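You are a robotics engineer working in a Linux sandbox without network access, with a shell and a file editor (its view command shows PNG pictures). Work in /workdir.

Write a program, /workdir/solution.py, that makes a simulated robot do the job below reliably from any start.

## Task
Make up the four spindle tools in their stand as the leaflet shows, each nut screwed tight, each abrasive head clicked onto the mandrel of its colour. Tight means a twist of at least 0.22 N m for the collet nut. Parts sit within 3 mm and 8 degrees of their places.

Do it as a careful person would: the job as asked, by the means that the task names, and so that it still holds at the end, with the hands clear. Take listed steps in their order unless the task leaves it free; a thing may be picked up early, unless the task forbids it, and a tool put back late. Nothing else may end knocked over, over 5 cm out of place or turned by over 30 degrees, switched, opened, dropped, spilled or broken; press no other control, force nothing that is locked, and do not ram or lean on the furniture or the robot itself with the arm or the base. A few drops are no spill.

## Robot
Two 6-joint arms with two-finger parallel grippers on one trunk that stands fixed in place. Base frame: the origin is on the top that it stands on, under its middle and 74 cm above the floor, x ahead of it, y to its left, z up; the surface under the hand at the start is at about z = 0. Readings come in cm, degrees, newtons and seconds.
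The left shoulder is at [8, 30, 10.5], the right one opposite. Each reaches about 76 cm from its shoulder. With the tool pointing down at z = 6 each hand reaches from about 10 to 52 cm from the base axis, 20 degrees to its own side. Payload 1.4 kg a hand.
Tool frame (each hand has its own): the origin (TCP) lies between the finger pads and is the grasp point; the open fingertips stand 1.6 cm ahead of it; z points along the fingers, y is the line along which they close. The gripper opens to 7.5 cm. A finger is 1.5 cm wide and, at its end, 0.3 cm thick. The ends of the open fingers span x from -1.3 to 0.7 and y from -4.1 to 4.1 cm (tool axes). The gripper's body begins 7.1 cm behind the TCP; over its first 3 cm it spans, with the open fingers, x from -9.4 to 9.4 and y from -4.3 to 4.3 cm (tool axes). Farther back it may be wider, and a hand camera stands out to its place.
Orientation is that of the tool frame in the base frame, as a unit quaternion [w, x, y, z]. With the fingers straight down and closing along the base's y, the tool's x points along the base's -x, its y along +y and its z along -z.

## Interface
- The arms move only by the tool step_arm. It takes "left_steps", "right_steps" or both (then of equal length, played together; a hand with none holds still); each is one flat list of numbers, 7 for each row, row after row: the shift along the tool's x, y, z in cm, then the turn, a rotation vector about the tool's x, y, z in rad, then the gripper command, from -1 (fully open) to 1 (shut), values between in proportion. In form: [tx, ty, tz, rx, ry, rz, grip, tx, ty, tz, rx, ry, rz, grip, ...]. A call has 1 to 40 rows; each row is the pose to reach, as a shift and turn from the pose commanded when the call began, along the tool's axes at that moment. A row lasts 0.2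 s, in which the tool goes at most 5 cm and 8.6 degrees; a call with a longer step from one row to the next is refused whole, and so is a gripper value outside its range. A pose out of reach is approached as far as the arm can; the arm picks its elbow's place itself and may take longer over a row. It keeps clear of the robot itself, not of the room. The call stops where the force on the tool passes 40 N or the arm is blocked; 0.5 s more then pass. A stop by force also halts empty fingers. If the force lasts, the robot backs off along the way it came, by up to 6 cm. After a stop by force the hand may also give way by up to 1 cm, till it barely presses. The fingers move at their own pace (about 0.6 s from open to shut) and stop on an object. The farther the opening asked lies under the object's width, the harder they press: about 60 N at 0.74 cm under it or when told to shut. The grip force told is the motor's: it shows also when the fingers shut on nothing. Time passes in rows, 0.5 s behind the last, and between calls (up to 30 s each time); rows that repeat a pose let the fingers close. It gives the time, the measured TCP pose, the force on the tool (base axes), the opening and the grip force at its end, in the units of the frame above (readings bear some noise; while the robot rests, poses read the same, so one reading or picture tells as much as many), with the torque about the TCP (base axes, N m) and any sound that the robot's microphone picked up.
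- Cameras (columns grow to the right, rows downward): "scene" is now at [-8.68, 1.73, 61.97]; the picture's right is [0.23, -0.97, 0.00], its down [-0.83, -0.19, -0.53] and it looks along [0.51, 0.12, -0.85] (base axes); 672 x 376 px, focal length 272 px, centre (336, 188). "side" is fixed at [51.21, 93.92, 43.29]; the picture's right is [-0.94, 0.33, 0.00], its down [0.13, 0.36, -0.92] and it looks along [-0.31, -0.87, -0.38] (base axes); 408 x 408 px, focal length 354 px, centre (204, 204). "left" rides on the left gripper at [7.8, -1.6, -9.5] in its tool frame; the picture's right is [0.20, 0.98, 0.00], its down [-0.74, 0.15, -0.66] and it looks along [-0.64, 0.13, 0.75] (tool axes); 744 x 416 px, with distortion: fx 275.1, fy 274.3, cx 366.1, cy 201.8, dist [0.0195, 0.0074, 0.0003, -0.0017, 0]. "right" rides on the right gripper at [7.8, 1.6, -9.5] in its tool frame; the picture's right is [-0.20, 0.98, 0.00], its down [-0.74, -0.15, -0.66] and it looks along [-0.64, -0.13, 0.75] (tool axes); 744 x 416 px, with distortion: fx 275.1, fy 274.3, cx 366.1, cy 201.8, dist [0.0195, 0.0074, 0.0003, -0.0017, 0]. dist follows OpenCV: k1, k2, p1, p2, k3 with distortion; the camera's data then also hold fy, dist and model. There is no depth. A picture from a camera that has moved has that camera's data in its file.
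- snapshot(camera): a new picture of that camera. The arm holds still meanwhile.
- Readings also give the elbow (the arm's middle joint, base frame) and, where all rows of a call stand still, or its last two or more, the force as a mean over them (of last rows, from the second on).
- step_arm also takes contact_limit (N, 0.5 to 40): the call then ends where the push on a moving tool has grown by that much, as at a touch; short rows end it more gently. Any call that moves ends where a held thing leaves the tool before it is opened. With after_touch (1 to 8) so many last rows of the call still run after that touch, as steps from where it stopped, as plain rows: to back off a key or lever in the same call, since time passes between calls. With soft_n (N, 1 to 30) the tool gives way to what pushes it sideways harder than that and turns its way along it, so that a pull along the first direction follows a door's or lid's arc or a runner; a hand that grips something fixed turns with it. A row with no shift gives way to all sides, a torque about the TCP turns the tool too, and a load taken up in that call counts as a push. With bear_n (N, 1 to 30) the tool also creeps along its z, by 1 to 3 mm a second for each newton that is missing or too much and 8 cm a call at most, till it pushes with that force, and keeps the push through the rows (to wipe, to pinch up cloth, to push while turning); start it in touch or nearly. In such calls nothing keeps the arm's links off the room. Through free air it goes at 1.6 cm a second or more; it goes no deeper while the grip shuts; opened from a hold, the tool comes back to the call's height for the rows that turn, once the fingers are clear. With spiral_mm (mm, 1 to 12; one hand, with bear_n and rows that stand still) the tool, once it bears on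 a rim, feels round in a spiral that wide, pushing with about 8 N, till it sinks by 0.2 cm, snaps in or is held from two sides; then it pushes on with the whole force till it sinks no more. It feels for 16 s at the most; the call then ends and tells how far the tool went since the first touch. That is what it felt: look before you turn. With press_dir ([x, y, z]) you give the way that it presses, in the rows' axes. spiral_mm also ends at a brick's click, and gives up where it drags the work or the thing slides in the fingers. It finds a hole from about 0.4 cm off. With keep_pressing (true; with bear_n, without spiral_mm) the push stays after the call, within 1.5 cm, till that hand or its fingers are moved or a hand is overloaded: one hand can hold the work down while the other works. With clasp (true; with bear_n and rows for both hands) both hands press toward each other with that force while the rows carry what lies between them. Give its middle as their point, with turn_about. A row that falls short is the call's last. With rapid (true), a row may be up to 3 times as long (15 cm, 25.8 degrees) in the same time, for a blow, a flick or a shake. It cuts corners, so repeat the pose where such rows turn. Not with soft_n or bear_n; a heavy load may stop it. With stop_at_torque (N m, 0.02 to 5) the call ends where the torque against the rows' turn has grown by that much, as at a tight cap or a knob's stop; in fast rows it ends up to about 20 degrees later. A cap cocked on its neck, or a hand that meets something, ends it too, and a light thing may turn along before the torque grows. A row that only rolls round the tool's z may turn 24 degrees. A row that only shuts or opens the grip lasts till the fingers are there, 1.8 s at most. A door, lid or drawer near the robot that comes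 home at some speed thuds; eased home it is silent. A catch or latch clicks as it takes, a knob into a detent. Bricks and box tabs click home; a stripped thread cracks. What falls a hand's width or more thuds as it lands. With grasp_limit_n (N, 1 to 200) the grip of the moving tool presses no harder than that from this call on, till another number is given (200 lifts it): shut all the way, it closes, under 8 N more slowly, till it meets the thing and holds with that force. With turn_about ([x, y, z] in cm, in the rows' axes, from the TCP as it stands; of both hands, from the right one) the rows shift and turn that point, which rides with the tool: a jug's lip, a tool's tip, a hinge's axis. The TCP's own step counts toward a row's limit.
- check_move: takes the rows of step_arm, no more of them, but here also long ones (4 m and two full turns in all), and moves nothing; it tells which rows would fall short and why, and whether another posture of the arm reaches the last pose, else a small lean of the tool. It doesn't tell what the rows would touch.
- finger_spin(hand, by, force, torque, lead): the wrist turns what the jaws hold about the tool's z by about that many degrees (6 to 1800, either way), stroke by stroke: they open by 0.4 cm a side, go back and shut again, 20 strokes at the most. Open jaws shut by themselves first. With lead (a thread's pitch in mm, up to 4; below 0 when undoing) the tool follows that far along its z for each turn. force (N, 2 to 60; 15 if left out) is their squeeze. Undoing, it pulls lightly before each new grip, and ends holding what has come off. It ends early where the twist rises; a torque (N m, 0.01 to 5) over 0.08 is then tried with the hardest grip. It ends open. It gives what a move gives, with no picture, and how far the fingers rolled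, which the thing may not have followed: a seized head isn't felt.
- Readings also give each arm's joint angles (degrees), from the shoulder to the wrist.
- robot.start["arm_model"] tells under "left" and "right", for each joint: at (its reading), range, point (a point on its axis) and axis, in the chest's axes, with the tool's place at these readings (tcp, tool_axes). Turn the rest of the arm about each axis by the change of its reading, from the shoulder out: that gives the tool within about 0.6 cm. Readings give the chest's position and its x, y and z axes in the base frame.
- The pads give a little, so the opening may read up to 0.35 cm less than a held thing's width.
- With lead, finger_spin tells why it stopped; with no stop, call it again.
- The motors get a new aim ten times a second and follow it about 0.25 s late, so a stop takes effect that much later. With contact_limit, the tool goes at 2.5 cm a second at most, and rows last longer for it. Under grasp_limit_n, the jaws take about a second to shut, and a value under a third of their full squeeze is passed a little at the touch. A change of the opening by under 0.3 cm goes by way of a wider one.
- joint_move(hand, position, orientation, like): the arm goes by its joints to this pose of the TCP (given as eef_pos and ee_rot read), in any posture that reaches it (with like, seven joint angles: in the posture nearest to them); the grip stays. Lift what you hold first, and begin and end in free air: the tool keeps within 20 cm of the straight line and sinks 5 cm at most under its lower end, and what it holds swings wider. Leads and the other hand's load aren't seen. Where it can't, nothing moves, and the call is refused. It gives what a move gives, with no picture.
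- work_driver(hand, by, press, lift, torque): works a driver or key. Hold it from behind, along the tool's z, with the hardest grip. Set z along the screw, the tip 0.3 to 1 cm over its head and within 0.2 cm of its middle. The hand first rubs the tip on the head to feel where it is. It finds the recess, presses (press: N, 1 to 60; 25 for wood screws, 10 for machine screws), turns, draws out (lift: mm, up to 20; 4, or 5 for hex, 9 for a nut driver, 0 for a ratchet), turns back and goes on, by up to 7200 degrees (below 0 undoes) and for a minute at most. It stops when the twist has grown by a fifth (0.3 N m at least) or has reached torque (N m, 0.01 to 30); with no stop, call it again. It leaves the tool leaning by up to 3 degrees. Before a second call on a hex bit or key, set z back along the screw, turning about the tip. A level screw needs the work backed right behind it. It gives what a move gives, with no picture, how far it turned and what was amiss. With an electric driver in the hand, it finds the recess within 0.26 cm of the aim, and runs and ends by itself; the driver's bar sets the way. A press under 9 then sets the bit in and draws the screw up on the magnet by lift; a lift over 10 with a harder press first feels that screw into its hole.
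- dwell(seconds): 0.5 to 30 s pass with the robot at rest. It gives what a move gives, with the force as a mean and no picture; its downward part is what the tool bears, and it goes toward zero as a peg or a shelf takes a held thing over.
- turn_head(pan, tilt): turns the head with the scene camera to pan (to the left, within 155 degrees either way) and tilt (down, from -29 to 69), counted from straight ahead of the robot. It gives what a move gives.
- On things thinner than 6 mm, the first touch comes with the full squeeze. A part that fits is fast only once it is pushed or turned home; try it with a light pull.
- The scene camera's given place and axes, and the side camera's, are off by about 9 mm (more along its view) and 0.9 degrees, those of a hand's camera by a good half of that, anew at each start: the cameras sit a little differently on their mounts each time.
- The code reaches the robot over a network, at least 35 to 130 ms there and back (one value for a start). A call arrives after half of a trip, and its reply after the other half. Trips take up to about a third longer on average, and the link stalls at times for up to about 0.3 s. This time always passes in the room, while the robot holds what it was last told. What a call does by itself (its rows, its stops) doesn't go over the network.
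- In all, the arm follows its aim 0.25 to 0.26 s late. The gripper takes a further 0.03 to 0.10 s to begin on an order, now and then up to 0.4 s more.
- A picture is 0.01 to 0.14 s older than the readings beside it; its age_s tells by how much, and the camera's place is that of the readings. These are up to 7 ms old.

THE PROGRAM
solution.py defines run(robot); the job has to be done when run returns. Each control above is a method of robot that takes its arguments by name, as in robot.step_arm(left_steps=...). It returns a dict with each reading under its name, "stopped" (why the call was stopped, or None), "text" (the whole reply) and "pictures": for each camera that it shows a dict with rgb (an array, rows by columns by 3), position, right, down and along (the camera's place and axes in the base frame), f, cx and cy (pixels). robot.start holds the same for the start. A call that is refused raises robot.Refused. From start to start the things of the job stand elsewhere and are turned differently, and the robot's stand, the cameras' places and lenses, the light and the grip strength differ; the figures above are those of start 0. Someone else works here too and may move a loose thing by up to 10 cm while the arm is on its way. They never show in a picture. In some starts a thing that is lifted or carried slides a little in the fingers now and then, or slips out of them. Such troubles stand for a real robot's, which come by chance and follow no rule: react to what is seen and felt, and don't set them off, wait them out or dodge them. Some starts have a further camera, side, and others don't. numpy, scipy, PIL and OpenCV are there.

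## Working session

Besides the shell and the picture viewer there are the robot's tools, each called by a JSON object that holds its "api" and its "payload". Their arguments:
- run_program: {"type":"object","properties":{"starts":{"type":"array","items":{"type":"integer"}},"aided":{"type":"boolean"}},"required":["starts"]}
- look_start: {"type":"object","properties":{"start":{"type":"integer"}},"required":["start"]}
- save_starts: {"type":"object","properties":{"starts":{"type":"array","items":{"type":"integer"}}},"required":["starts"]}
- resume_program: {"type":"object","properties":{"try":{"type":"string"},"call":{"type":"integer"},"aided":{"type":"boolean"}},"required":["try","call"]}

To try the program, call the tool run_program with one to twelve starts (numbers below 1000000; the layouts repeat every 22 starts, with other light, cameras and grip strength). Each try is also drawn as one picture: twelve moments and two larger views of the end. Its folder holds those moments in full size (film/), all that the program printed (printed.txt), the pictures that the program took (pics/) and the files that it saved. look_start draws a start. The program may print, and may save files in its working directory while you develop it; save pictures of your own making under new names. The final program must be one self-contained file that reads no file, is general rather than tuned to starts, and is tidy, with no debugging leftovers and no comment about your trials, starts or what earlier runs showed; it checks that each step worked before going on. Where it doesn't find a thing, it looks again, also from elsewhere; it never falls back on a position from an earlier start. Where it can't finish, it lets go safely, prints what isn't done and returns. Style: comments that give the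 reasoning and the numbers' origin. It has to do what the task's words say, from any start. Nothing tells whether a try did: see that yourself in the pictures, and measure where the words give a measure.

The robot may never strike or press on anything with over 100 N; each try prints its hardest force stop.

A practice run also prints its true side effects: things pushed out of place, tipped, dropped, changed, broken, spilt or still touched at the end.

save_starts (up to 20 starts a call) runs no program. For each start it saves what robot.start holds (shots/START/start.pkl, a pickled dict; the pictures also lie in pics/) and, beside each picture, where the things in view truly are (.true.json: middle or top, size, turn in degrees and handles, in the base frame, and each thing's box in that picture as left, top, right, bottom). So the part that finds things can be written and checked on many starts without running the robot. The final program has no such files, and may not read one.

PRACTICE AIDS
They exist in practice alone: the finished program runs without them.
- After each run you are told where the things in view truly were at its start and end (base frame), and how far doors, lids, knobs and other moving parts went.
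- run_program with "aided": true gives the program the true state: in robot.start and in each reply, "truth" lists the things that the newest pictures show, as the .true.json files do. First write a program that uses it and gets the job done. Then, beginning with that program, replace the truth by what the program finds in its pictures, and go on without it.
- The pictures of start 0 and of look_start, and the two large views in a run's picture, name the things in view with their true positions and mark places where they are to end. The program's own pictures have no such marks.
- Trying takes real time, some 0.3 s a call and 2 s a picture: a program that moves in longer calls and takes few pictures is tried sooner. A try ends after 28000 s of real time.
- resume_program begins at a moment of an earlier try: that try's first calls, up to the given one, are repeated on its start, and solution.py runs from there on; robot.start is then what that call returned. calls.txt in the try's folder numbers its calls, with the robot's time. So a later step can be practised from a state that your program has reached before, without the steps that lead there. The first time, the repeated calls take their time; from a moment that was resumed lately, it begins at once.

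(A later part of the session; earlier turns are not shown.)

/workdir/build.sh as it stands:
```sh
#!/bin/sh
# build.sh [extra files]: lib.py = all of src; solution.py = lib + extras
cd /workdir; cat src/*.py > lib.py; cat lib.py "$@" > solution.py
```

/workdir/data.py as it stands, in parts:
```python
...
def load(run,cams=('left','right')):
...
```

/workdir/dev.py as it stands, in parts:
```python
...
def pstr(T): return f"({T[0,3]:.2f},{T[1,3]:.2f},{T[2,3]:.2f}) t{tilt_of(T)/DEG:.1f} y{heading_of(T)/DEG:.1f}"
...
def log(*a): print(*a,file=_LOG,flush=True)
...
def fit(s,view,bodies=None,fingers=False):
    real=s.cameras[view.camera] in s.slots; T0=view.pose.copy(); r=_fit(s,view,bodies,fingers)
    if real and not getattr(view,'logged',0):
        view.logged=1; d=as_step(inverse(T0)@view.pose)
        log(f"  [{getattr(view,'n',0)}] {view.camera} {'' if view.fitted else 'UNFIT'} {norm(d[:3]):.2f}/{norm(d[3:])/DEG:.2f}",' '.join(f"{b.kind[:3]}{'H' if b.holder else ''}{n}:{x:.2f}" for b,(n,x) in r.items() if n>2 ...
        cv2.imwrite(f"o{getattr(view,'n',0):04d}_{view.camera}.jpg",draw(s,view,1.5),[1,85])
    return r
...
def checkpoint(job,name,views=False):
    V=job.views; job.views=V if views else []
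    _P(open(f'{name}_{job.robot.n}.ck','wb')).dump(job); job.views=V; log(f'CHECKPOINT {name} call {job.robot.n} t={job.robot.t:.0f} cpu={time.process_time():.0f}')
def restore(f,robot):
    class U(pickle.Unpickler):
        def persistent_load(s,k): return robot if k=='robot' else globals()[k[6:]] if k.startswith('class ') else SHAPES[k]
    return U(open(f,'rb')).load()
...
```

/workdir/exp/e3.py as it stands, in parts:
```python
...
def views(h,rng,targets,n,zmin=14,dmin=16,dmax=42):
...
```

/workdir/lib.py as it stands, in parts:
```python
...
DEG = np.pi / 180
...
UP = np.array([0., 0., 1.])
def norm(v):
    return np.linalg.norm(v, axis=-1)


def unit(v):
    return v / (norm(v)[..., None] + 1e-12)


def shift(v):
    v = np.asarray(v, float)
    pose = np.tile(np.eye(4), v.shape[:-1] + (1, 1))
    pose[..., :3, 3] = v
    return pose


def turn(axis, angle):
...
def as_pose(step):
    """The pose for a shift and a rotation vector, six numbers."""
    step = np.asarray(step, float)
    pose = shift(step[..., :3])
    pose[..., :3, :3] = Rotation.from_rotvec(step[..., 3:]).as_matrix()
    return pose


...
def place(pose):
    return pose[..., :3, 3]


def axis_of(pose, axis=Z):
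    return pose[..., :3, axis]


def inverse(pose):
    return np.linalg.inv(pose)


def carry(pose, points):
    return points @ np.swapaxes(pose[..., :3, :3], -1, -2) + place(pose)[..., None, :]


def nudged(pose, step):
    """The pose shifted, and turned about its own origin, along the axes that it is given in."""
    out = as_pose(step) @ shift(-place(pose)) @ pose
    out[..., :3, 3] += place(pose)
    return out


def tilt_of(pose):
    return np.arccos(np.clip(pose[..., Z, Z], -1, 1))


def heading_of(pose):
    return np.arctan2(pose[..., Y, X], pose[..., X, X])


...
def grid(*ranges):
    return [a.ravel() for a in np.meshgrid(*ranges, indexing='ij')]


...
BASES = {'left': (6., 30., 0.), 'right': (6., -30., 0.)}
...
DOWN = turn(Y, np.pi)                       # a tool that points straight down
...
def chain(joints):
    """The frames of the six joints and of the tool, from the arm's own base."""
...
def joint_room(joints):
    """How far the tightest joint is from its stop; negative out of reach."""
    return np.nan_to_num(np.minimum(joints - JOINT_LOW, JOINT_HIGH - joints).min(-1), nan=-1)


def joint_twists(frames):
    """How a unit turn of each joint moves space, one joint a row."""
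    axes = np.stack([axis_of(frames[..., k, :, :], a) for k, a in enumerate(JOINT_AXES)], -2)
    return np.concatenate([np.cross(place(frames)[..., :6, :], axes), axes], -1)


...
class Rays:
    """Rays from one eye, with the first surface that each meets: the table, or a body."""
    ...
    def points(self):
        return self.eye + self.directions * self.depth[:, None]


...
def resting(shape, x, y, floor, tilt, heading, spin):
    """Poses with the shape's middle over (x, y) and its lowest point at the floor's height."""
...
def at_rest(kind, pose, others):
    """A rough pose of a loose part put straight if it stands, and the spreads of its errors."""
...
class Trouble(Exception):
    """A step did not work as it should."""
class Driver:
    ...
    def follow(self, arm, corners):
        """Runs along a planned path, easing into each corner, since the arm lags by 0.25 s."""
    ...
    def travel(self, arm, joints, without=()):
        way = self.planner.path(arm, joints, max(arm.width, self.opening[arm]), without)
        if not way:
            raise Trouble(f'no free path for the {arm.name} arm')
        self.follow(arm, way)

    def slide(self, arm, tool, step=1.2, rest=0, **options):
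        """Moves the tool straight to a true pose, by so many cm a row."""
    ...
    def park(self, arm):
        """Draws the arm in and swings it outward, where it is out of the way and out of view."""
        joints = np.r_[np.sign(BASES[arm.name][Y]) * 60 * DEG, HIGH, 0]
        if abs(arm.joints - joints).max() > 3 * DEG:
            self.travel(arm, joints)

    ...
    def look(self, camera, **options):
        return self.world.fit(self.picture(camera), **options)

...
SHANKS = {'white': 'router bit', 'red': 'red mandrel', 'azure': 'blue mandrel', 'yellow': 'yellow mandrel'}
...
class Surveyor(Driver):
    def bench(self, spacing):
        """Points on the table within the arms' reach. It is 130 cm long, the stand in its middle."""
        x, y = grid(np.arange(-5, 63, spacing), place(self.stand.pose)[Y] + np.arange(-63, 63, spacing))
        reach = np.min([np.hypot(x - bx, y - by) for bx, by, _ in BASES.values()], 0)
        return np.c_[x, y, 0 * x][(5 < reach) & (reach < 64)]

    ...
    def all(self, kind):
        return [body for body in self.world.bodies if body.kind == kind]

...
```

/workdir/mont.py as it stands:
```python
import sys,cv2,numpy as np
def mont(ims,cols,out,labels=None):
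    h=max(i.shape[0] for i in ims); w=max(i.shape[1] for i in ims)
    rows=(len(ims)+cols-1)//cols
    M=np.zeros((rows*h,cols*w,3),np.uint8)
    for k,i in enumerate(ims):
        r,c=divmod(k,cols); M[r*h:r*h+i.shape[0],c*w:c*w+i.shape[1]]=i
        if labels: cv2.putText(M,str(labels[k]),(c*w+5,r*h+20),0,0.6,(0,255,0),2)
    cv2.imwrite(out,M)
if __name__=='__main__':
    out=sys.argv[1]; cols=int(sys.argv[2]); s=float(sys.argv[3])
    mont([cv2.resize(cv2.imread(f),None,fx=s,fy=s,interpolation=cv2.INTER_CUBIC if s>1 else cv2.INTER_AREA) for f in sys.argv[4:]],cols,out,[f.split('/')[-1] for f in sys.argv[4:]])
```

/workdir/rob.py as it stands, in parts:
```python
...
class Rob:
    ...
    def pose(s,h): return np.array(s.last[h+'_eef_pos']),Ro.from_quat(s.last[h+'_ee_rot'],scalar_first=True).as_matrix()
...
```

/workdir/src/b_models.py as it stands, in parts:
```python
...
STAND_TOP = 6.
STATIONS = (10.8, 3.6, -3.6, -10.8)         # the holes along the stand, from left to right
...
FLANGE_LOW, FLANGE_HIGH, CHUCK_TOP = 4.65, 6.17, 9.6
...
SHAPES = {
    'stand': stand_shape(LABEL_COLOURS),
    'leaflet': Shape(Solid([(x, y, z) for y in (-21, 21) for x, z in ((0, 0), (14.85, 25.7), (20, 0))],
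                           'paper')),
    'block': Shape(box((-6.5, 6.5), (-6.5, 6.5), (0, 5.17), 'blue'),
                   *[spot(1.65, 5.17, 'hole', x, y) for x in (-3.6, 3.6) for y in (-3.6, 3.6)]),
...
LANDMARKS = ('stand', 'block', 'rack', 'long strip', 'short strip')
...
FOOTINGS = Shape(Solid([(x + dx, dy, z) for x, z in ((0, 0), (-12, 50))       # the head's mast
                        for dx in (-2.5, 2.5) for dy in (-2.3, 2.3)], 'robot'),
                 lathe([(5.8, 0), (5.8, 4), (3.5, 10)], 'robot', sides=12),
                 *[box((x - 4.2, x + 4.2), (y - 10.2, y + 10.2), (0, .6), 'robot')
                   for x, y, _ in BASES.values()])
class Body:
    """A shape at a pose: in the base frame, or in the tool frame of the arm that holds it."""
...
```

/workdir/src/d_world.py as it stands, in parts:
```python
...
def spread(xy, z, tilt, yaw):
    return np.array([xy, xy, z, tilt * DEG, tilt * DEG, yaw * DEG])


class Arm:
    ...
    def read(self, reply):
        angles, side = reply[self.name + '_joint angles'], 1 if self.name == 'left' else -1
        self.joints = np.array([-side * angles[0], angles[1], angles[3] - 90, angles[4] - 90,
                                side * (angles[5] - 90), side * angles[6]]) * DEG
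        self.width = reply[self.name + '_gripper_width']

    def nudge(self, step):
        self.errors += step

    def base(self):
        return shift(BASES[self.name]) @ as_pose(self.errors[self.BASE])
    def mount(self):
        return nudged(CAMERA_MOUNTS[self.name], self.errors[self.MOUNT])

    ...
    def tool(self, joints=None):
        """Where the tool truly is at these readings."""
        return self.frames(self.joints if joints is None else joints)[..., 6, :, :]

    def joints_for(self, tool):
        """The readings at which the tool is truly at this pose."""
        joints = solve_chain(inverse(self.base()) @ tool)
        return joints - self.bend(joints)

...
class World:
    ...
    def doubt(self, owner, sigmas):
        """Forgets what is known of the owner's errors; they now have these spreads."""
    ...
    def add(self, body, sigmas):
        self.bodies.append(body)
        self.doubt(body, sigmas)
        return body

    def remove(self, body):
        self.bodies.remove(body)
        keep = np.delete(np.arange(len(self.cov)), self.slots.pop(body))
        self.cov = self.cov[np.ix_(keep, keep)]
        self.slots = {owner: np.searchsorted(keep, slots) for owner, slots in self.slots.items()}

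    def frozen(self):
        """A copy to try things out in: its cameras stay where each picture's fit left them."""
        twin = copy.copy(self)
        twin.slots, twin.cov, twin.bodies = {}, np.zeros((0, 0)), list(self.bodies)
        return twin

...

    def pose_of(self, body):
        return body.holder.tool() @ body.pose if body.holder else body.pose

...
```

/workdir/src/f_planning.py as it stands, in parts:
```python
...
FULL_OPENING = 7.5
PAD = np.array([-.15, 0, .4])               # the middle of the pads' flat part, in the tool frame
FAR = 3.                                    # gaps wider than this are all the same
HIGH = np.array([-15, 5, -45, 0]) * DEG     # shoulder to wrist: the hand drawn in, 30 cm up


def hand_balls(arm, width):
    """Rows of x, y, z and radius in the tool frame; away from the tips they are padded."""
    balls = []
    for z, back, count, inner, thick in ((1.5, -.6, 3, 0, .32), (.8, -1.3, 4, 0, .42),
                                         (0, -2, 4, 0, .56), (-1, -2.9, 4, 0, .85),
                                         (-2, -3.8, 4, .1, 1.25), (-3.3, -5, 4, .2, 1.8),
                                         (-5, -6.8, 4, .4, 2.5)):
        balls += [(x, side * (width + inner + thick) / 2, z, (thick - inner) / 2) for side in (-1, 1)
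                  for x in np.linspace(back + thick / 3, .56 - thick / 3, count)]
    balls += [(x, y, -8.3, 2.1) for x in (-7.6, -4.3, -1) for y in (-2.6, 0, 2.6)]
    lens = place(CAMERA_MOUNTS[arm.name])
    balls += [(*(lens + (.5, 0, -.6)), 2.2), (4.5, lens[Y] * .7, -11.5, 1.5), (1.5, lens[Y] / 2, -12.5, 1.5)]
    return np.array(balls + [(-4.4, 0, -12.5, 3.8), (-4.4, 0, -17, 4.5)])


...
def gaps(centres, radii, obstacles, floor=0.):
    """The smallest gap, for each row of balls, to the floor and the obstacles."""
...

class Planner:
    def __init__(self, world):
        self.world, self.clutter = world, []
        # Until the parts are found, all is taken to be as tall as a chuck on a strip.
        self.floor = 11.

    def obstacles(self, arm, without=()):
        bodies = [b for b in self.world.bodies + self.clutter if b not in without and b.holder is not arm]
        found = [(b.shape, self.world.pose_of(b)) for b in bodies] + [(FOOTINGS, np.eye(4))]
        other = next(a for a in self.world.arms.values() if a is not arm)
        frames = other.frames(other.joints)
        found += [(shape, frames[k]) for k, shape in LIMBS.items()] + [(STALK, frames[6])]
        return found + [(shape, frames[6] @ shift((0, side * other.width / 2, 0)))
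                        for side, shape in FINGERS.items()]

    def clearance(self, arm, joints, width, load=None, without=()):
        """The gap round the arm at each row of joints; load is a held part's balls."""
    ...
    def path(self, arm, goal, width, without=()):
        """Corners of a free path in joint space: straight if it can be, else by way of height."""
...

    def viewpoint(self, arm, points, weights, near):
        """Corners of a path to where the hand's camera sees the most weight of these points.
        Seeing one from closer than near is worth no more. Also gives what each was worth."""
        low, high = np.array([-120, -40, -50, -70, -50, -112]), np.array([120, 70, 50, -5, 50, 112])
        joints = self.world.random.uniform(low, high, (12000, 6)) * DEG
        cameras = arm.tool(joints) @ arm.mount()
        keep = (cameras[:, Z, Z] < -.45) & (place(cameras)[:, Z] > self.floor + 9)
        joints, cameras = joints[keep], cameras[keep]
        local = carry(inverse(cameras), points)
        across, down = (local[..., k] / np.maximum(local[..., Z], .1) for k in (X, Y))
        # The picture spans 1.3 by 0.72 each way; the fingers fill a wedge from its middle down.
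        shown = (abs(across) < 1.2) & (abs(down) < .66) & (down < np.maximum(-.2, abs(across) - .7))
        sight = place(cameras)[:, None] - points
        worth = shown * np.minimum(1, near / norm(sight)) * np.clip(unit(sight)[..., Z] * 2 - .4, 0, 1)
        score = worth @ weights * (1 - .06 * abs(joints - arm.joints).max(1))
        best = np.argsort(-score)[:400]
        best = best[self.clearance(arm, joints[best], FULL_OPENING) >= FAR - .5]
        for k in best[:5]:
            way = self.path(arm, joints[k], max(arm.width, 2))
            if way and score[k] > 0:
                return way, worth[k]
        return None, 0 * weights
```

```bash
cd /workdir && export OMP_NUM_THREADS=1 && python3 - <<'E'
import re
def sub(f,a,b):
    s=open(f).read(); assert s.count(a)==1,(f,a,s.count(a)); open(f,'w').write(s.replace(a,b))
sub('src/d_world.py','''        self.joints = np.array([-side * angles[0], angles[1], angles[3] - 90, angles[4] - 90,
                                side * (angles[5] - 90), side * angles[6]]) * DEG
''','''        joints = np.array([-side * angles[0], angles[1], angles[3] - 90, angles[4] - 90,
                           side * (angles[5] - 90), side * angles[6]]) * DEG
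        # The angles are rounded to 0.1 degrees, 0.7 mm at the tool; its place is told more finely.
        frames = chain(joints)
        moves, tip = joint_twists(frames), place(frames[6])
        miss = np.array(reply[self.name + '_eef_pos']) - BASES[self.name] - tip
        self.joints = joints + np.linalg.lstsq((moves[:, :3] + np.cross(moves[:, 3:], tip)).T, miss, rcond=None)[0]
''')
sub('src/f_planning.py','''PAD = np.array([-.15, 0, .4])               # the middle of the pads' flat part, in the tool frame
''','')
sub('src/f_planning.py','''        other = next(a for a in self.world.arms.values() if a is not arm)
        frames = other.frames(other.joints)
''','''        other = self.world.other(arm)
        if other in without:
            return found
        frames = other.frames(other.joints)
''')
sub('src/d_world.py','''    def pose_of(self, body):''','''    def other(self, arm):
        return next(other for other in self.arms.values() if other is not arm)

    def pose_of(self, body):''')
s=open('src/f_planning.py').read()
i=s.index('    def viewpoint')
s=s[:i]+'''    def viewpoint(self, arm, points, weights, near, favour=from_above, unhidden=False):
        """Corners of a path to where the hand's camera sees the most weight of these points.
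        Seeing one from closer than near is worth no more. Also gives what each was worth."""
        towards = points[weights > 0] - BASES[arm.name]
        bearings = np.arctan2(towards[:, Y], towards[:, X]) / DEG
        low = (max(bearings.min() - 40, -120), -40, -50, -70, -50, -112)
        high = (min(bearings.max() + 40, 120), 70, 60, -5, 50, 112)
        joints = self.world.random.uniform(low, high, (12000, 6)) * DEG
        cameras = arm.tool(joints) @ arm.mount()
        keep = (cameras[:, Z, Z] < -.4) & (place(cameras)[:, Z] > self.floor + 9)
        joints, cameras = joints[keep], cameras[keep]
        local = carry(inverse(cameras), points)
        across, down = (local[..., k] / np.maximum(local[..., Z], .1) for k in (X, Y))
        # The picture spans 1.3 by 0.72 each way; the fingers fill a wedge from its middle down.
        shown = (abs(across) < 1.2) & (abs(down) < .66) & (down < np.maximum(-.2, abs(across) - .7))
        sight = place(cameras)[:, None] - points
        worth = shown * np.minimum(1, near / norm(sight)) * favour(unit(sight))
        haste = 1 - .06 * abs(joints - arm.joints).max(1)
        best = np.argsort(-worth @ weights * haste)[:600]
        best = best[self.clearance(arm, joints[best], FULL_OPENING) >= FAR - .5][:60]
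        if unhidden:
            scene = [(Body('', None, shape), pose) for shape, pose in self.obstacles(arm, unhidden)]
            for k in best:
                worth[k] *= Rays(place(cameras[k]), -unit(sight[k]), scene).depth > norm(sight[k]) - .5
        for k in best[np.argsort(-worth[best] @ weights * haste[best])][:5]:
            way = self.path(arm, joints[k], max(arm.width, 2))
            if way and worth[k] @ weights > 0:
                return way, worth[k]
        return None, 0 * weights

    def strain(self, arm, body, pose, grasps, rise):
        """The cost of each grasp of a body at a pose, as the hand comes down on it from a height
        and goes up again; infinite where a joint comes near its stop or the hand near anything."""
        joints = arm.joints_for(shift(np.outer((0, .5, 1), UP * rise))[:, None] @ pose @ grasps)
        room, cost = joint_room(joints).min(0) / DEG, np.full(len(grasps), np.inf)
        able = np.flatnonzero(room > 4)
        if len(able):
            joints, width = joints[:, able], GRIPS[body.kind].width + 2 * FINGER_GAP
            gap = self.clearance(arm, joints.reshape(-1, 6), width, without=(body, self.world.other(arm)))
            hand = hand_balls(arm, width)
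            own = gaps(carry(grasps[able], hand[:, :3]), hand[:, 3], [(body.shape, np.eye(4))], -99)
            gap = np.minimum(gap.reshape(3, -1).min(0), own + .2)
            # An arm that is nearly straight needs large, uncertain joint moves for small steps.
            straight = np.maximum(-joints[..., 2].min(0) / DEG - 35, 0) / 15
            cost[able] = np.where(gap > .1, 8 / room[able] + .25 / np.maximum(gap, .1) + straight, np.inf)
        return cost


'''
s=s.replace('''class Planner:''','''def from_above(sights):
    return np.clip(sights[..., Z] * 2 - .4, 0, 1)


class Planner:''').replace('''def hand_balls(''','''FINGER_GAP = .7                             # between each open finger and the part

# How high on itself each part is held, how far ahead of the TCP, and how wide it is there.
# The collet is taken by the very tips, which must stay above the chuck that it goes into.
GRIPS = {kind: SimpleNamespace(height=height, depth=depth, width=width)
         for kinds, height, depth, width in (
             (['chuck'], 8.3, .5, 3.2), (['collet'], 2.65, 1.2, 2.38), (['nut'], 1.1, .9, 4.22),
             (['router bit', 'red mandrel', 'blue mandrel', 'yellow mandrel'], 5.8, .6, .98),
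             (['flap wheel'], 2.7, .8, 4.36), (['felt bob'], 2.5, .8, 3.2), (['disc pad'], 2.65, .8, 5))
         for kind in kinds}
LEANS, SPINS = np.arange(-20, 140, 6) * DEG, np.arange(0, 360, 10) * DEG


def grasp_of(kind, lean, spin, depth=None):
    """The tool in a part's frame. The fingers close across the part's axis, come from the side
    opposite to spin, and lean away from that axis, the camera's side lowest."""
    grip = GRIPS[kind]
    return (shift(UP * grip.height) @ turn(Z, spin) @ turn(Y, -lean) @ DOWN @
            shift((.1, 0, -(depth or grip.depth))))


def hand_balls(''').replace("30 cm up\n\n\nFINGER_GAP","30 cm up\nFINGER_GAP")
open('src/f_planning.py','w').write(s)
E
./build.sh; cat > tmp/t5.py <<'E'
import sys; sys.path.insert(0,'/workdir')
from dbg import *
class U(pickle.Unpickler):
    def persistent_load(s,k): return None if k=='robot' else globals()[k[6:]] if k.startswith('class ') else SHAPES[k]
j=U(open('runs/008_start6/survey_70.ck','rb')).load()
w=j.world; P=j.planner
l,s=grid(LEANS,SPINS)
for kind,z,rise in (('chuck',1.35,7.5),('collet',8.2,5),('red mandrel',8,5.5),('nut',9.3,9.5),('disc pad',15.5,3.5)):
  b=j.all(kind)[0]; G=grasp_of(kind,l,s)
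  for y in STATIONS:
    for a in j.arms:
        t=time.time(); c=P.strain(a,b,j.stand.pose@shift((0,y,z)),G,rise).reshape(len(LEANS),-1)
        print(kind,y,a.name,' '.join(f'{x/DEG:.0f}:{m:.1f}' for x,m in zip(LEANS,c.min(1)) if np.isfinite(m)),f'{time.time()-t:.2f}s')
E
python3 tmp/t5.py
```

```text
chuck 10.8 left -20:1.0 -14:1.2 -8:1.8 10:1.2 16:0.8 22:0.6 28:0.5 34:0.5 40:0.5 46:0.5 52:0.5 58:0.5 64:0.5 70:0.6 76:0.6 82:0.9 0.04s
chuck 10.8 right 28:2.4 34:0.6 40:0.5 46:0.4 52:0.4 58:0.4 64:0.4 70:0.4 76:0.4 82:0.6 0.02s
chuck 3.6 left -20:1.0 -14:1.3 -8:2.2 10:1.7 16:0.8 22:0.6 28:0.5 34:0.5 40:0.4 46:0.4 52:0.4 58:0.5 64:0.5 70:0.5 76:0.6 82:0.7 0.03s
chuck 3.6 right -20:2.0 22:1.0 28:0.6 34:0.5 40:0.4 46:0.4 52:0.4 58:0.4 64:0.4 70:0.5 76:0.5 82:0.6 0.03s
chuck -3.6 left -20:1.2 -14:1.9 16:1.2 22:0.7 28:0.6 34:0.5 40:0.4 46:0.4 52:0.4 58:0.4 64:0.5 70:0.5 76:0.5 82:0.6 0.03s
chuck -3.6 right -20:1.1 -14:1.5 16:0.9 22:0.6 28:0.5 34:0.5 40:0.4 46:0.4 52:0.4 58:0.4 64:0.5 70:0.5 76:0.5 82:0.7 0.03s
chuck -10.8 left 22:2.0 28:0.6 34:0.5 40:0.5 46:0.4 52:0.4 58:0.4 64:0.4 70:0.4 76:0.5 82:0.6 0.03s
chuck -10.8 right -20:0.9 -14:1.1 -8:1.6 10:1.2 16:0.8 22:0.6 28:0.5 34:0.5 40:0.4 46:0.4 52:0.5 58:0.5 64:0.5 70:0.5 76:0.6 82:0.8 0.03s
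collet 10.8 left -20:0.9 -14:1.1 -8:1.5 10:1.0 16:0.7 22:0.6 28:0.5 34:0.5 40:0.4 46:0.5 52:0.5 58:0.5 64:0.5 70:0.5 76:0.6 82:0.7 88:1.3 0.03s
collet 10.8 right 28:1.8 34:0.5 40:0.5 46:0.4 52:0.4 58:0.4 64:0.4 70:0.4 76:0.4 82:0.5 88:0.6 0.02s
collet 3.6 left -20:0.9 -14:1.1 -8:1.7 10:1.3 16:0.8 22:0.6 28:0.5 34:0.5 40:0.4 46:0.4 52:0.4 58:0.5 64:0.5 70:0.5 76:0.5 82:0.6 88:0.9 0.02s
collet 3.6 right -20:1.8 16:3.3 22:0.7 28:0.6 34:0.5 40:0.4 46:0.4 52:0.4 58:0.4 64:0.4 70:0.5 76:0.5 82:0.5 88:0.7 0.02s
collet -3.6 left -20:1.1 -14:1.5 16:1.0 22:0.7 28:0.5 34:0.5 40:0.4 46:0.4 52:0.4 58:0.4 64:0.5 70:0.5 76:0.5 82:0.5 88:0.8 0.03s
collet -3.6 right -20:1.0 -14:1.3 -8:2.0 10:2.0 16:0.8 22:0.6 28:0.5 34:0.5 40:0.4 46:0.4 52:0.4 58:0.4 64:0.5 70:0.5 76:0.5 82:0.6 88:0.7 0.02s
collet -10.8 left 22:1.5 28:0.6 34:0.5 40:0.4 46:0.4 52:0.4 58:0.4 64:0.4 70:0.5 76:0.5 82:0.5 88:0.7 0.02s
collet -10.8 right -20:0.9 -14:1.0 -8:1.3 10:1.0 16:0.7 22:0.6 28:0.5 34:0.5 40:0.4 46:0.4 52:0.4 58:0.5 64:0.5 70:0.5 76:0.6 82:0.7 88:0.9 0.03s
red mandrel 10.8 left -20:1.5 16:1.0 22:0.7 28:0.6 34:0.5 40:0.5 46:0.4 52:0.4 58:0.5 64:0.5 70:0.5 76:0.6 82:0.6 88:0.8 94:1.8 0.02s
red mandrel 10.8 right 34:1.4 40:0.5 46:0.4 52:0.4 58:0.4 64:0.4 70:0.4 76:0.4 82:0.4 88:0.5 94:0.7 0.02s
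red mandrel 3.6 left -20:1.6 16:1.2 22:0.7 28:0.6 34:0.5 40:0.5 46:0.4 52:0.4 58:0.5 64:0.5 70:0.5 76:0.5 82:0.6 88:0.6 94:1.0 0.02s
red mandrel 3.6 right 22:2.2 28:0.7 34:0.5 40:0.5 46:0.4 52:0.4 58:0.4 64:0.4 70:0.4 76:0.5 82:0.5 88:0.5 94:0.8 0.02s
red mandrel -3.6 left -20:2.2 22:0.9 28:0.6 34:0.5 40:0.5 46:0.4 52:0.4 58:0.4 64:0.4 70:0.5 76:0.5 82:0.5 88:0.5 94:0.9 0.02s
red mandrel -3.6 right -20:1.4 16:1.5 22:0.8 28:0.6 34:0.5 40:0.5 46:0.4 52:0.4 58:0.4 64:0.5 70:0.5 76:0.5 82:0.5 88:0.6 94:0.9 0.02s
red mandrel -10.8 left 28:1.1 34:0.6 40:0.5 46:0.4 52:0.4 58:0.4 64:0.4 70:0.4 76:0.5 82:0.5 88:0.5 94:0.7 0.02s
red mandrel -10.8 right -20:1.3 -14:2.1 16:1.0 22:0.7 28:0.6 34:0.5 40:0.5 46:0.4 52:0.4 58:0.5 64:0.5 70:0.5 76:0.5 82:0.6 88:0.7 94:1.2 0.02s
nut 10.8 left -20:1.9 16:1.2 22:0.8 28:0.6 34:0.5 40:0.5 46:0.5 52:0.5 58:0.5 64:0.5 70:0.6 76:0.6 82:0.8 88:2.2 0.02s
nut 10.8 right 34:1.7 40:0.5 46:0.4 52:0.4 58:0.4 64:0.4 70:0.4 76:0.4 82:0.5 88:1.5 0.02s
nut 3.6 left -20:2.2 16:1.5 22:0.8 28:0.6 34:0.5 40:0.5 46:0.5 52:0.5 58:0.5 64:0.5 70:0.5 76:0.6 82:0.6 88:4.5 0.02s
nut 3.6 right 22:3.4 28:0.7 34:0.5 40:0.5 46:0.4 52:0.4 58:0.4 64:0.4 70:0.5 76:0.5 82:0.5 88:1.6 0.02s
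nut -3.6 left 22:1.0 28:0.7 34:0.5 40:0.5 46:0.4 52:0.4 58:0.4 64:0.5 70:0.5 76:0.5 82:0.5 88:1.6 0.02s
nut -3.6 right -20:1.8 22:0.8 28:0.6 34:0.5 40:0.5 46:0.4 52:0.4 58:0.4 64:0.5 70:0.5 76:0.5 82:0.6 88:1.6 0.02s
nut -10.8 left 28:1.5 34:0.6 40:0.5 46:0.4 52:0.4 58:0.4 64:0.4 70:0.5 76:0.5 82:0.5 88:1.4 0.02s
nut -10.8 right -20:1.7 16:1.2 22:0.7 28:0.6 34:0.5 40:0.5 46:0.5 52:0.5 58:0.5 64:0.5 70:0.5 76:0.6 82:0.7 88:1.8 0.02s
disc pad 10.8 left 16:2.1 22:0.9 28:0.7 34:0.6 40:0.5 46:0.5 52:0.4 58:0.5 64:0.5 70:0.5 76:0.5 82:0.6 88:0.7 94:0.8 100:1.9 0.02s
disc pad 10.8 right 34:3.2 40:0.8 46:0.5 52:0.4 58:0.4 64:0.4 70:0.4 76:0.4 82:0.4 88:0.5 94:0.5 100:0.8 0.02s
disc pad 3.6 left 22:1.0 28:0.7 34:0.6 40:0.5 46:0.5 52:0.4 58:0.4 64:0.4 70:0.5 76:0.5 82:0.5 88:0.6 94:0.7 100:1.1 0.02s
disc pad 3.6 right 28:1.5 34:0.6 40:0.5 46:0.4 52:0.4 58:0.4 64:0.4 70:0.4 76:0.4 82:0.5 88:0.5 94:0.6 100:0.8 0.02s
disc pad -3.6 left 22:2.1 28:0.8 34:0.6 40:0.5 46:0.5 52:0.4 58:0.4 64:0.4 70:0.4 76:0.5 82:0.5 88:0.5 94:0.6 100:0.8 0.02s
disc pad -3.6 right 22:1.1 28:0.7 34:0.6 40:0.5 46:0.4 52:0.4 58:0.4 64:0.4 70:0.5 76:0.5 82:0.5 88:0.5 94:0.6 100:0.9 0.02s
disc pad -10.8 left 28:2.9 34:0.7 40:0.5 46:0.5 52:0.4 58:0.4 64:0.4 70:0.4 76:0.4 82:0.5 88:0.5 94:0.5 100:0.8 0.02s
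disc pad -10.8 right 16:2.1 22:0.9 28:0.7 34:0.6 40:0.5 46:0.5 52:0.4 58:0.4 64:0.5 70:0.5 76:0.5 82:0.6 88:0.6 94:0.7 100:1.3 0.02s
```

```bash
cd /workdir && export OMP_NUM_THREADS=1 && cat > src/i_handling.py <<'E'
# ---------------------------------------------------------------------------------------------
# Picking parts up and putting them down.
# ---------------------------------------------------------------------------------------------

TURNED = (np.arange(len(SPINS))[:, None] + np.arange(len(SPINS))) % len(SPINS)


def middle_of(body, pose):
    return carry(pose, body.shape.ball[0][None])[..., 0, :]


class Handler(Surveyor):
    def lift_for(self, body):
        """How far a part must rise to be free: out of the rack, else off a peg and a little more."""
        return 4.2 if body.kind in SHANKS.values() else 3.2

    def free_spots(self, body):
        """A few places on the table with room round them, those that both arms reach first."""
        points = self.bench(2.)
        reach = np.array([norm(points - base) for base in BASES.values()])
        others = [(b.shape, b.pose) for b in self.world.bodies if b is not body and not b.holder]
        ring = np.array([(4 * np.cos(a), 4 * np.sin(a), .5) for a in SPINS[::4]] + [(0, 0, .5)])
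        room = gaps(points[:, None] + ring, np.zeros(len(ring)), others + [(FOOTINGS, np.eye(4))], -FAR)
        worth = np.where((room > .5) & (reach.min(0) > 20), room - .3 * np.maximum(reach.max(0), 40), -np.inf)
        spots = []
        while len(spots) < 9 and np.isfinite(worth.max()):
            spots.append(points[worth.argmax()])
            worth[norm(points - spots[-1]) < 7] = -np.inf
        return spots

    def plan_leg(self, body, goal, rise):
        """The arm, the grasp and the pose to carry a part to: its goal if one grasp suits both
        ends, else a place on the table from where it can be taken anew, by either arm."""
        lying = tilt_of(body.pose) > 45 * DEG
        depth = 1.35 if lying and body.kind in SHANKS.values() else None    # the table is near
        grasps = grasp_of(body.kind, *grid(LEANS, SPINS), depth)

        def costs(pose, rise):
            found = [self.planner.strain(arm, body, pose, grasps, rise) for arm in self.arms]
            return np.reshape(found, (2, len(LEANS), len(SPINS)))

        # Axes from here on: arm, lean, how the part is turned when set down, spin of the grasp.
        # The more the hand leans, the less its camera sees of the top of things.
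        leaning = (abs(LEANS - 15 * DEG) / (35 * DEG))[:, None, None]**2
        here = costs(body.pose, self.lift_for(body))[:, :, None] + leaning
        there = costs(goal, rise)[..., TURNED]
        if body.kind == 'chuck':
            there[:, :, abs(np.sin(SPINS)) > .01] = np.inf
        plans = [(here + there, goal)]
        # A part that can be gripped with little lean can at least be stood up afterwards.
        onward = np.minimum(there.min(2, keepdims=True), 20 if lying else np.inf) + 3 * leaning
        for tilt, headings in ((0, [0]), (np.pi / 2, SPINS[::6])):
            if min(total.min() for total, _ in plans) < (15 if tilt else 4):
                break
            for spot, heading in itertools.product(self.free_spots(body), headings):
                pose = resting(body.shape, *spot, tilt, heading, 0)
                between = costs(pose, 3)[..., TURNED]
                plans.append((here + between + (between + onward).min((0, 1, 3))[:, None] + 2, pose))
        total, pose = min(plans, key=lambda plan: plan[0].min())
        if not np.isfinite(total.min()):
            raise Trouble(f'there is no way to grip the {body.kind}')
        arm, lean, turned, spin = np.unravel_index(total.argmin(), total.shape)
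        return SimpleNamespace(arm=self.arms[arm], grasp=grasp_of(body.kind, LEANS[lean], SPINS[spin], depth),
                               pose=pose @ turn(Z, SPINS[turned]), last=pose is goal, cost=total.min())

    def settle(self, arm, tool, within=.03, **options):
        """Slides to a true pose, and again until the joints' friction has let the tool get there."""
        for _ in range(4):
            if self.slide(arm, tool, **options):
                return self.reply['stopped']
            if norm(place(arm.tool()) - place(tool)) < within:
                break
        return None

    def reconsider(self, body, poses, views):
        """Moves a part to the one of several poses whose edges fit the pictures best."""
        sigmas, tried = at_rest(body.kind, body.pose, self.world.bodies)[1], []
        for pose in poses:
            world = self.world.frozen()
            world.bodies.remove(body)
            twin = world.add(Body(body.kind, pose), sigmas)
            counts, shares = np.transpose([world.fit(v, [twin]).get(twin, (0, 0)) for v in views * 2][len(views):])
            tried.append((counts @ shares / (counts.sum() + 1), twin.pose))
        share, body.pose = max(tried, key=lambda found: found[0])
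        self.world.doubt(body, sigmas / 3)
        return tried

    def take(self, arm, body):
        """Shuts the fingers on a part. They centre it between them and set it square to them."""
        width = self.grip(arm, 0)
        pose = inverse(arm.tool()) @ body.pose
        held = carry(pose, UP[None] * GRIPS[body.kind].height)[0]
        square = unit(axis_of(pose) * (1, 0, 1))
        pose = nudged(shift(-held) @ pose, np.zeros(6))
        body.pose = shift(held * (1, 0, 1)) @ as_pose(np.r_[0, 0, 0, np.cross(axis_of(pose), square)]) @ pose
        body.holder, arm.load = arm, body
        self.world.doubt(body, np.array([.08, .04, .08, .5 * DEG, 1.5 * DEG, 1.5 * DEG]))
        return width

    def let_go(self, arm):
        body = arm.load
        body.pose, body.holder, arm.load = self.world.pose_of(body), None, None
        self.grip(arm, GRIPS[body.kind].width + 2 * FINGER_GAP)

    def aim(self, arm, pose):
        """The tool's pose that brings its load to a pose. Only a chuck's turn about its axis matters."""
        now = self.world.pose_of(arm.load)
        if arm.load.kind != 'chuck':
            pose = nudged(now, np.r_[place(pose) - place(now), np.cross(axis_of(now), axis_of(pose))])
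        return pose @ inverse(arm.load.pose)

    def watch(self, arm, points):
        """Brings the idle arm's camera to where it sees these points from beside the working arm's."""
        sight = unit((place(arm.tool() @ arm.mount()) - points.mean(0)) * (1, 1, 0))

        def sideways(sights):
            return np.clip(1.3 - abs(sights @ sight), 0, 1) * np.clip(2 - 4 * abs(sights[..., Z] - .5), 0, 1)

        watcher = self.world.other(arm)
        self.opening[watcher] = FULL_OPENING
        way, _ = self.planner.viewpoint(watcher, points, np.ones(len(points)), 17, sideways,
                                        [b for b in self.world.bodies if b.kind not in LANDMARKS])
        if way:
            self.follow(watcher, way)
        return bool(way)


E
cat > exp/m1.py <<'E'
def st(j,arm,tag=''):
    r=j.reply; n=arm.name
    log(f"[{j.robot.n}] {tag} tool {pstr(arm.tool())} w{arm.width} g{r[n+'_gripper_force']} F{r[n+'_contact_force']} T{r[n+'_torque']}", 'load '+pstr(j.world.pose_of(arm.load)) if arm.load else '')
def fetch(j,body,goal,rise):
    leg=j.plan_leg(body,goal,rise); arm=leg.arm; log('LEG',body.kind,arm.name,pstr(body.pose@leg.grasp),'->',pstr(leg.pose@leg.grasp),leg.cost,leg.last)
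    j.park(j.world.other(arm)); j.opening[arm]=GRIPS[body.kind].width+2*FINGER_GAP
    up=shift(UP*j.lift_for(body))
    j.travel(arm,arm.joints_for(up@body.pose@leg.grasp))
    j.world.doubt(body,at_rest(body.kind,body.pose,j.world.bodies)[1]*(1,1,1,1,1,body.kind=='chuck')); p=body.pose; tool=p@leg.grasp
    j.look(arm.name,fingers=True); log('moved',pstr(p),pstr(body.pose))
    if body.kind=='chuck':
        T=j.reconsider(body,[body.pose@turn(Z,a*DEG) for a in range(0,180,20)],j.views[-1:]); log([(round(s,2),round(heading_of(p)/DEG%180,1)) for s,p in T])
        leg=j.plan_leg(body,goal,rise); assert leg.arm is arm;log('LEG',body.kind,arm.name,pstr(body.pose@leg.grasp),'->',pstr(leg.pose@leg.grasp),leg.cost,leg.last)
        j.travel(arm,arm.joints_for(up@body.pose@leg.grasp)); j.look(arm.name,fingers=True); log(pstr(body.pose))
    j.slide(arm,shift(UP*1.)@body.pose@leg.grasp); st(j,arm,'near'); j.look(arm.name,fingers=True); log(pstr(body.pose))
    n=j.robot.n; j.settle(arm,body.pose@leg.grasp,.05); st(j,arm,f'at after {j.robot.n-n}'); log('want',pstr(body.pose@leg.grasp))
    j.take(arm,body); st(j,arm,'shut'); log('in hand',pstr(body.pose))
    j.slide(arm,up@arm.tool()); st(j,arm,'lifted'); j.look(arm.name,fingers=True); log('in hand',pstr(body.pose))
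    return arm,leg
def over(j,arm,leg,rise,mouth):
    body=arm.load
    j.travel(arm,arm.joints_for(shift(UP*rise)@leg.pose@leg.grasp)); st(j,arm,'over'); j.look(arm.name); log('in hand',pstr(body.pose))
    p=place(leg.pose)*(1,1,0)+UP*mouth
    ok=j.watch(arm,p+np.array([(0,0,0),(0,0,2),(0,0,4.)])); log('watch',ok); both(j,arm)
def both(j,arm):
    j.look(arm.name); j.look(j.world.other(arm).name)
    if arm.load: log('in hand',pstr(arm.load.pose),'world',pstr(j.world.pose_of(arm.load)))
def main(robot):
    j=restore('/workdir/runs/008_start6/survey_70.ck',robot); j.__class__=Handler; robot.n=70; j.views=[]
    try:
        S=j.stand.pose@shift((0,STATIONS[1],STAND_TOP-FLANGE_LOW))
        c=j.all('chuck')[0]; arm,leg=fetch(j,c,S,7.5); over(j,arm,leg,7.5,6.5)
        S=j.stand.pose@shift((0,STATIONS[1],STAND_TOP-FLANGE_LOW))@turn(Z,np.pi*round(heading_of(leg.pose)/np.pi))
        for h in (5.5,1.2):
            j.settle(arm,j.aim(arm,shift(UP*h)@S),.05); st(j,arm,f'h{h}'); both(j,arm)
        j.slide(arm,j.aim(arm,shift(UP*-.5)@S),.2,contact_limit=8); st(j,arm,'down'); both(j,arm)
        j.let_go(arm); j.world.doubt(c,spread(.1,.2,1,2)); st(j,arm,'open'); j.slide(arm,shift(UP*4)@arm.tool()); st(j,arm,'up'); both(j,arm); log(pstr(c.pose),pstr(S))
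        checkpoint(j,'chuck')
        S=c.pose@shift(UP*7); k=j.all('collet')[1]; arm,leg=fetch(j,k,S,4.5); over(j,arm,leg,4.5,11)
        for h in (10,):
            j.settle(arm,j.aim(arm,c.pose@shift(UP*h)),.05); st(j,arm,f'h{h}'); both(j,arm)
        j.slide(arm,j.aim(arm,c.pose@shift(UP*7.6)),.2,contact_limit=8); st(j,arm,'down'); both(j,arm)
        j.let_go(arm); j.world.doubt(k,spread(.1,.5,1,0)); st(j,arm,'open'); j.slide(arm,shift(UP*3)@arm.tool()); st(j,arm,'up'); both(j,arm); log(pstr(k.pose),pstr(c.pose))
    finally:
        checkpoint(j,'end')
E
./build.sh dev.py exp/m1.py
```

```text
(no output)
```

{"api": "resume_program", "payload": {"try": "008_start6", "call": 70}}

```text
start 6: the program ran to its end; ended at 280 s after 65 calls; force stops 0; side effects: none; picture: runs/009_start6/film.png
truly, at the start (base frame, cm): collet chuck middle [24.8, 17.9, 4.8], turned 79.0 degrees; spring collet middle [39.3, 43.8, 1.7], turned -127.0 degrees; router bit middle [32.5, -29.3, 4.9], turned -90.0 degrees; collet chuck middle [49.5, 23.5, 4.8], turned -158.0 degrees; spring collet middle [48.7, 34.1, 1.7], turned -151.0 degrees; red mandrel middle [32.5, -20.3, 4.6], turned -90.0 degrees; collet chuck middle [41.7, 17.8, 4.8], turned 25.0 degrees; spring collet middle [26.7, 8.6, 1.7], turned 175.0 degrees; blue mandrel middle [32.5, -33.8, 4.6], turned -90.0 degrees; collet chuck middle [12.2, 12.2, 4.8], turned 150.0 degrees; spring collet middle [45.9, 41.8, 1.7], turned -64.0 degrees; yellow mandrel middle [32.5, -24.8, 4.6], turned -90.0 degrees; collet nut middle [17.6, -12.7, 1.2], turned -30.0 degrees; collet nut middle [26.3, 0.9, 1.2], turned -58.0 degrees; flap wheel middle [45.3, -6.9, 1.9], turned -8.0 degrees; collet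 nut middle [23.5, -24.8, 1.2], turned 34.0 degrees
truly, at the end (base frame, cm): collet chuck middle [33.0, 6.1, 6.2], turned 89.0 degrees; spring collet middle [39.3, 43.8, 1.7], turned -127.0 degrees; router bit middle [32.5, -29.3, 4.9], turned -90.0 degrees; collet chuck middle [49.5, 23.5, 4.8], turned -158.0 degrees; spring collet middle [48.7, 34.1, 1.7], turned -151.0 degrees; red mandrel middle [32.5, -20.3, 4.6], turned -90.0 degrees; collet chuck middle [41.7, 17.8, 4.8], turned 25.0 degrees; spring collet middle [33.0, 6.1, 10.5], turned 117.0 degrees; blue mandrel middle [32.5, -33.8, 4.6], turned -90.0 degrees; collet chuck middle [12.2, 12.2, 4.8], turned 150.0 degrees; spring collet middle [45.9, 41.8, 1.7], turned -64.0 degrees; yellow mandrel middle [32.5, -24.8, 4.6], turned -90.0 degrees; collet nut middle [17.6, -12.7, 1.2], turned -30.0 degrees; collet nut middle [26.3, 0.9, 1.2], turned -58.0 degrees; flap wheel middle [45.3, -6.9, 1.9], turned -8.0 degrees; collet nut middle [23.5, -24.8, 1.2], turned 34.0 degrees
calls 135 t=279 cpu=11
```

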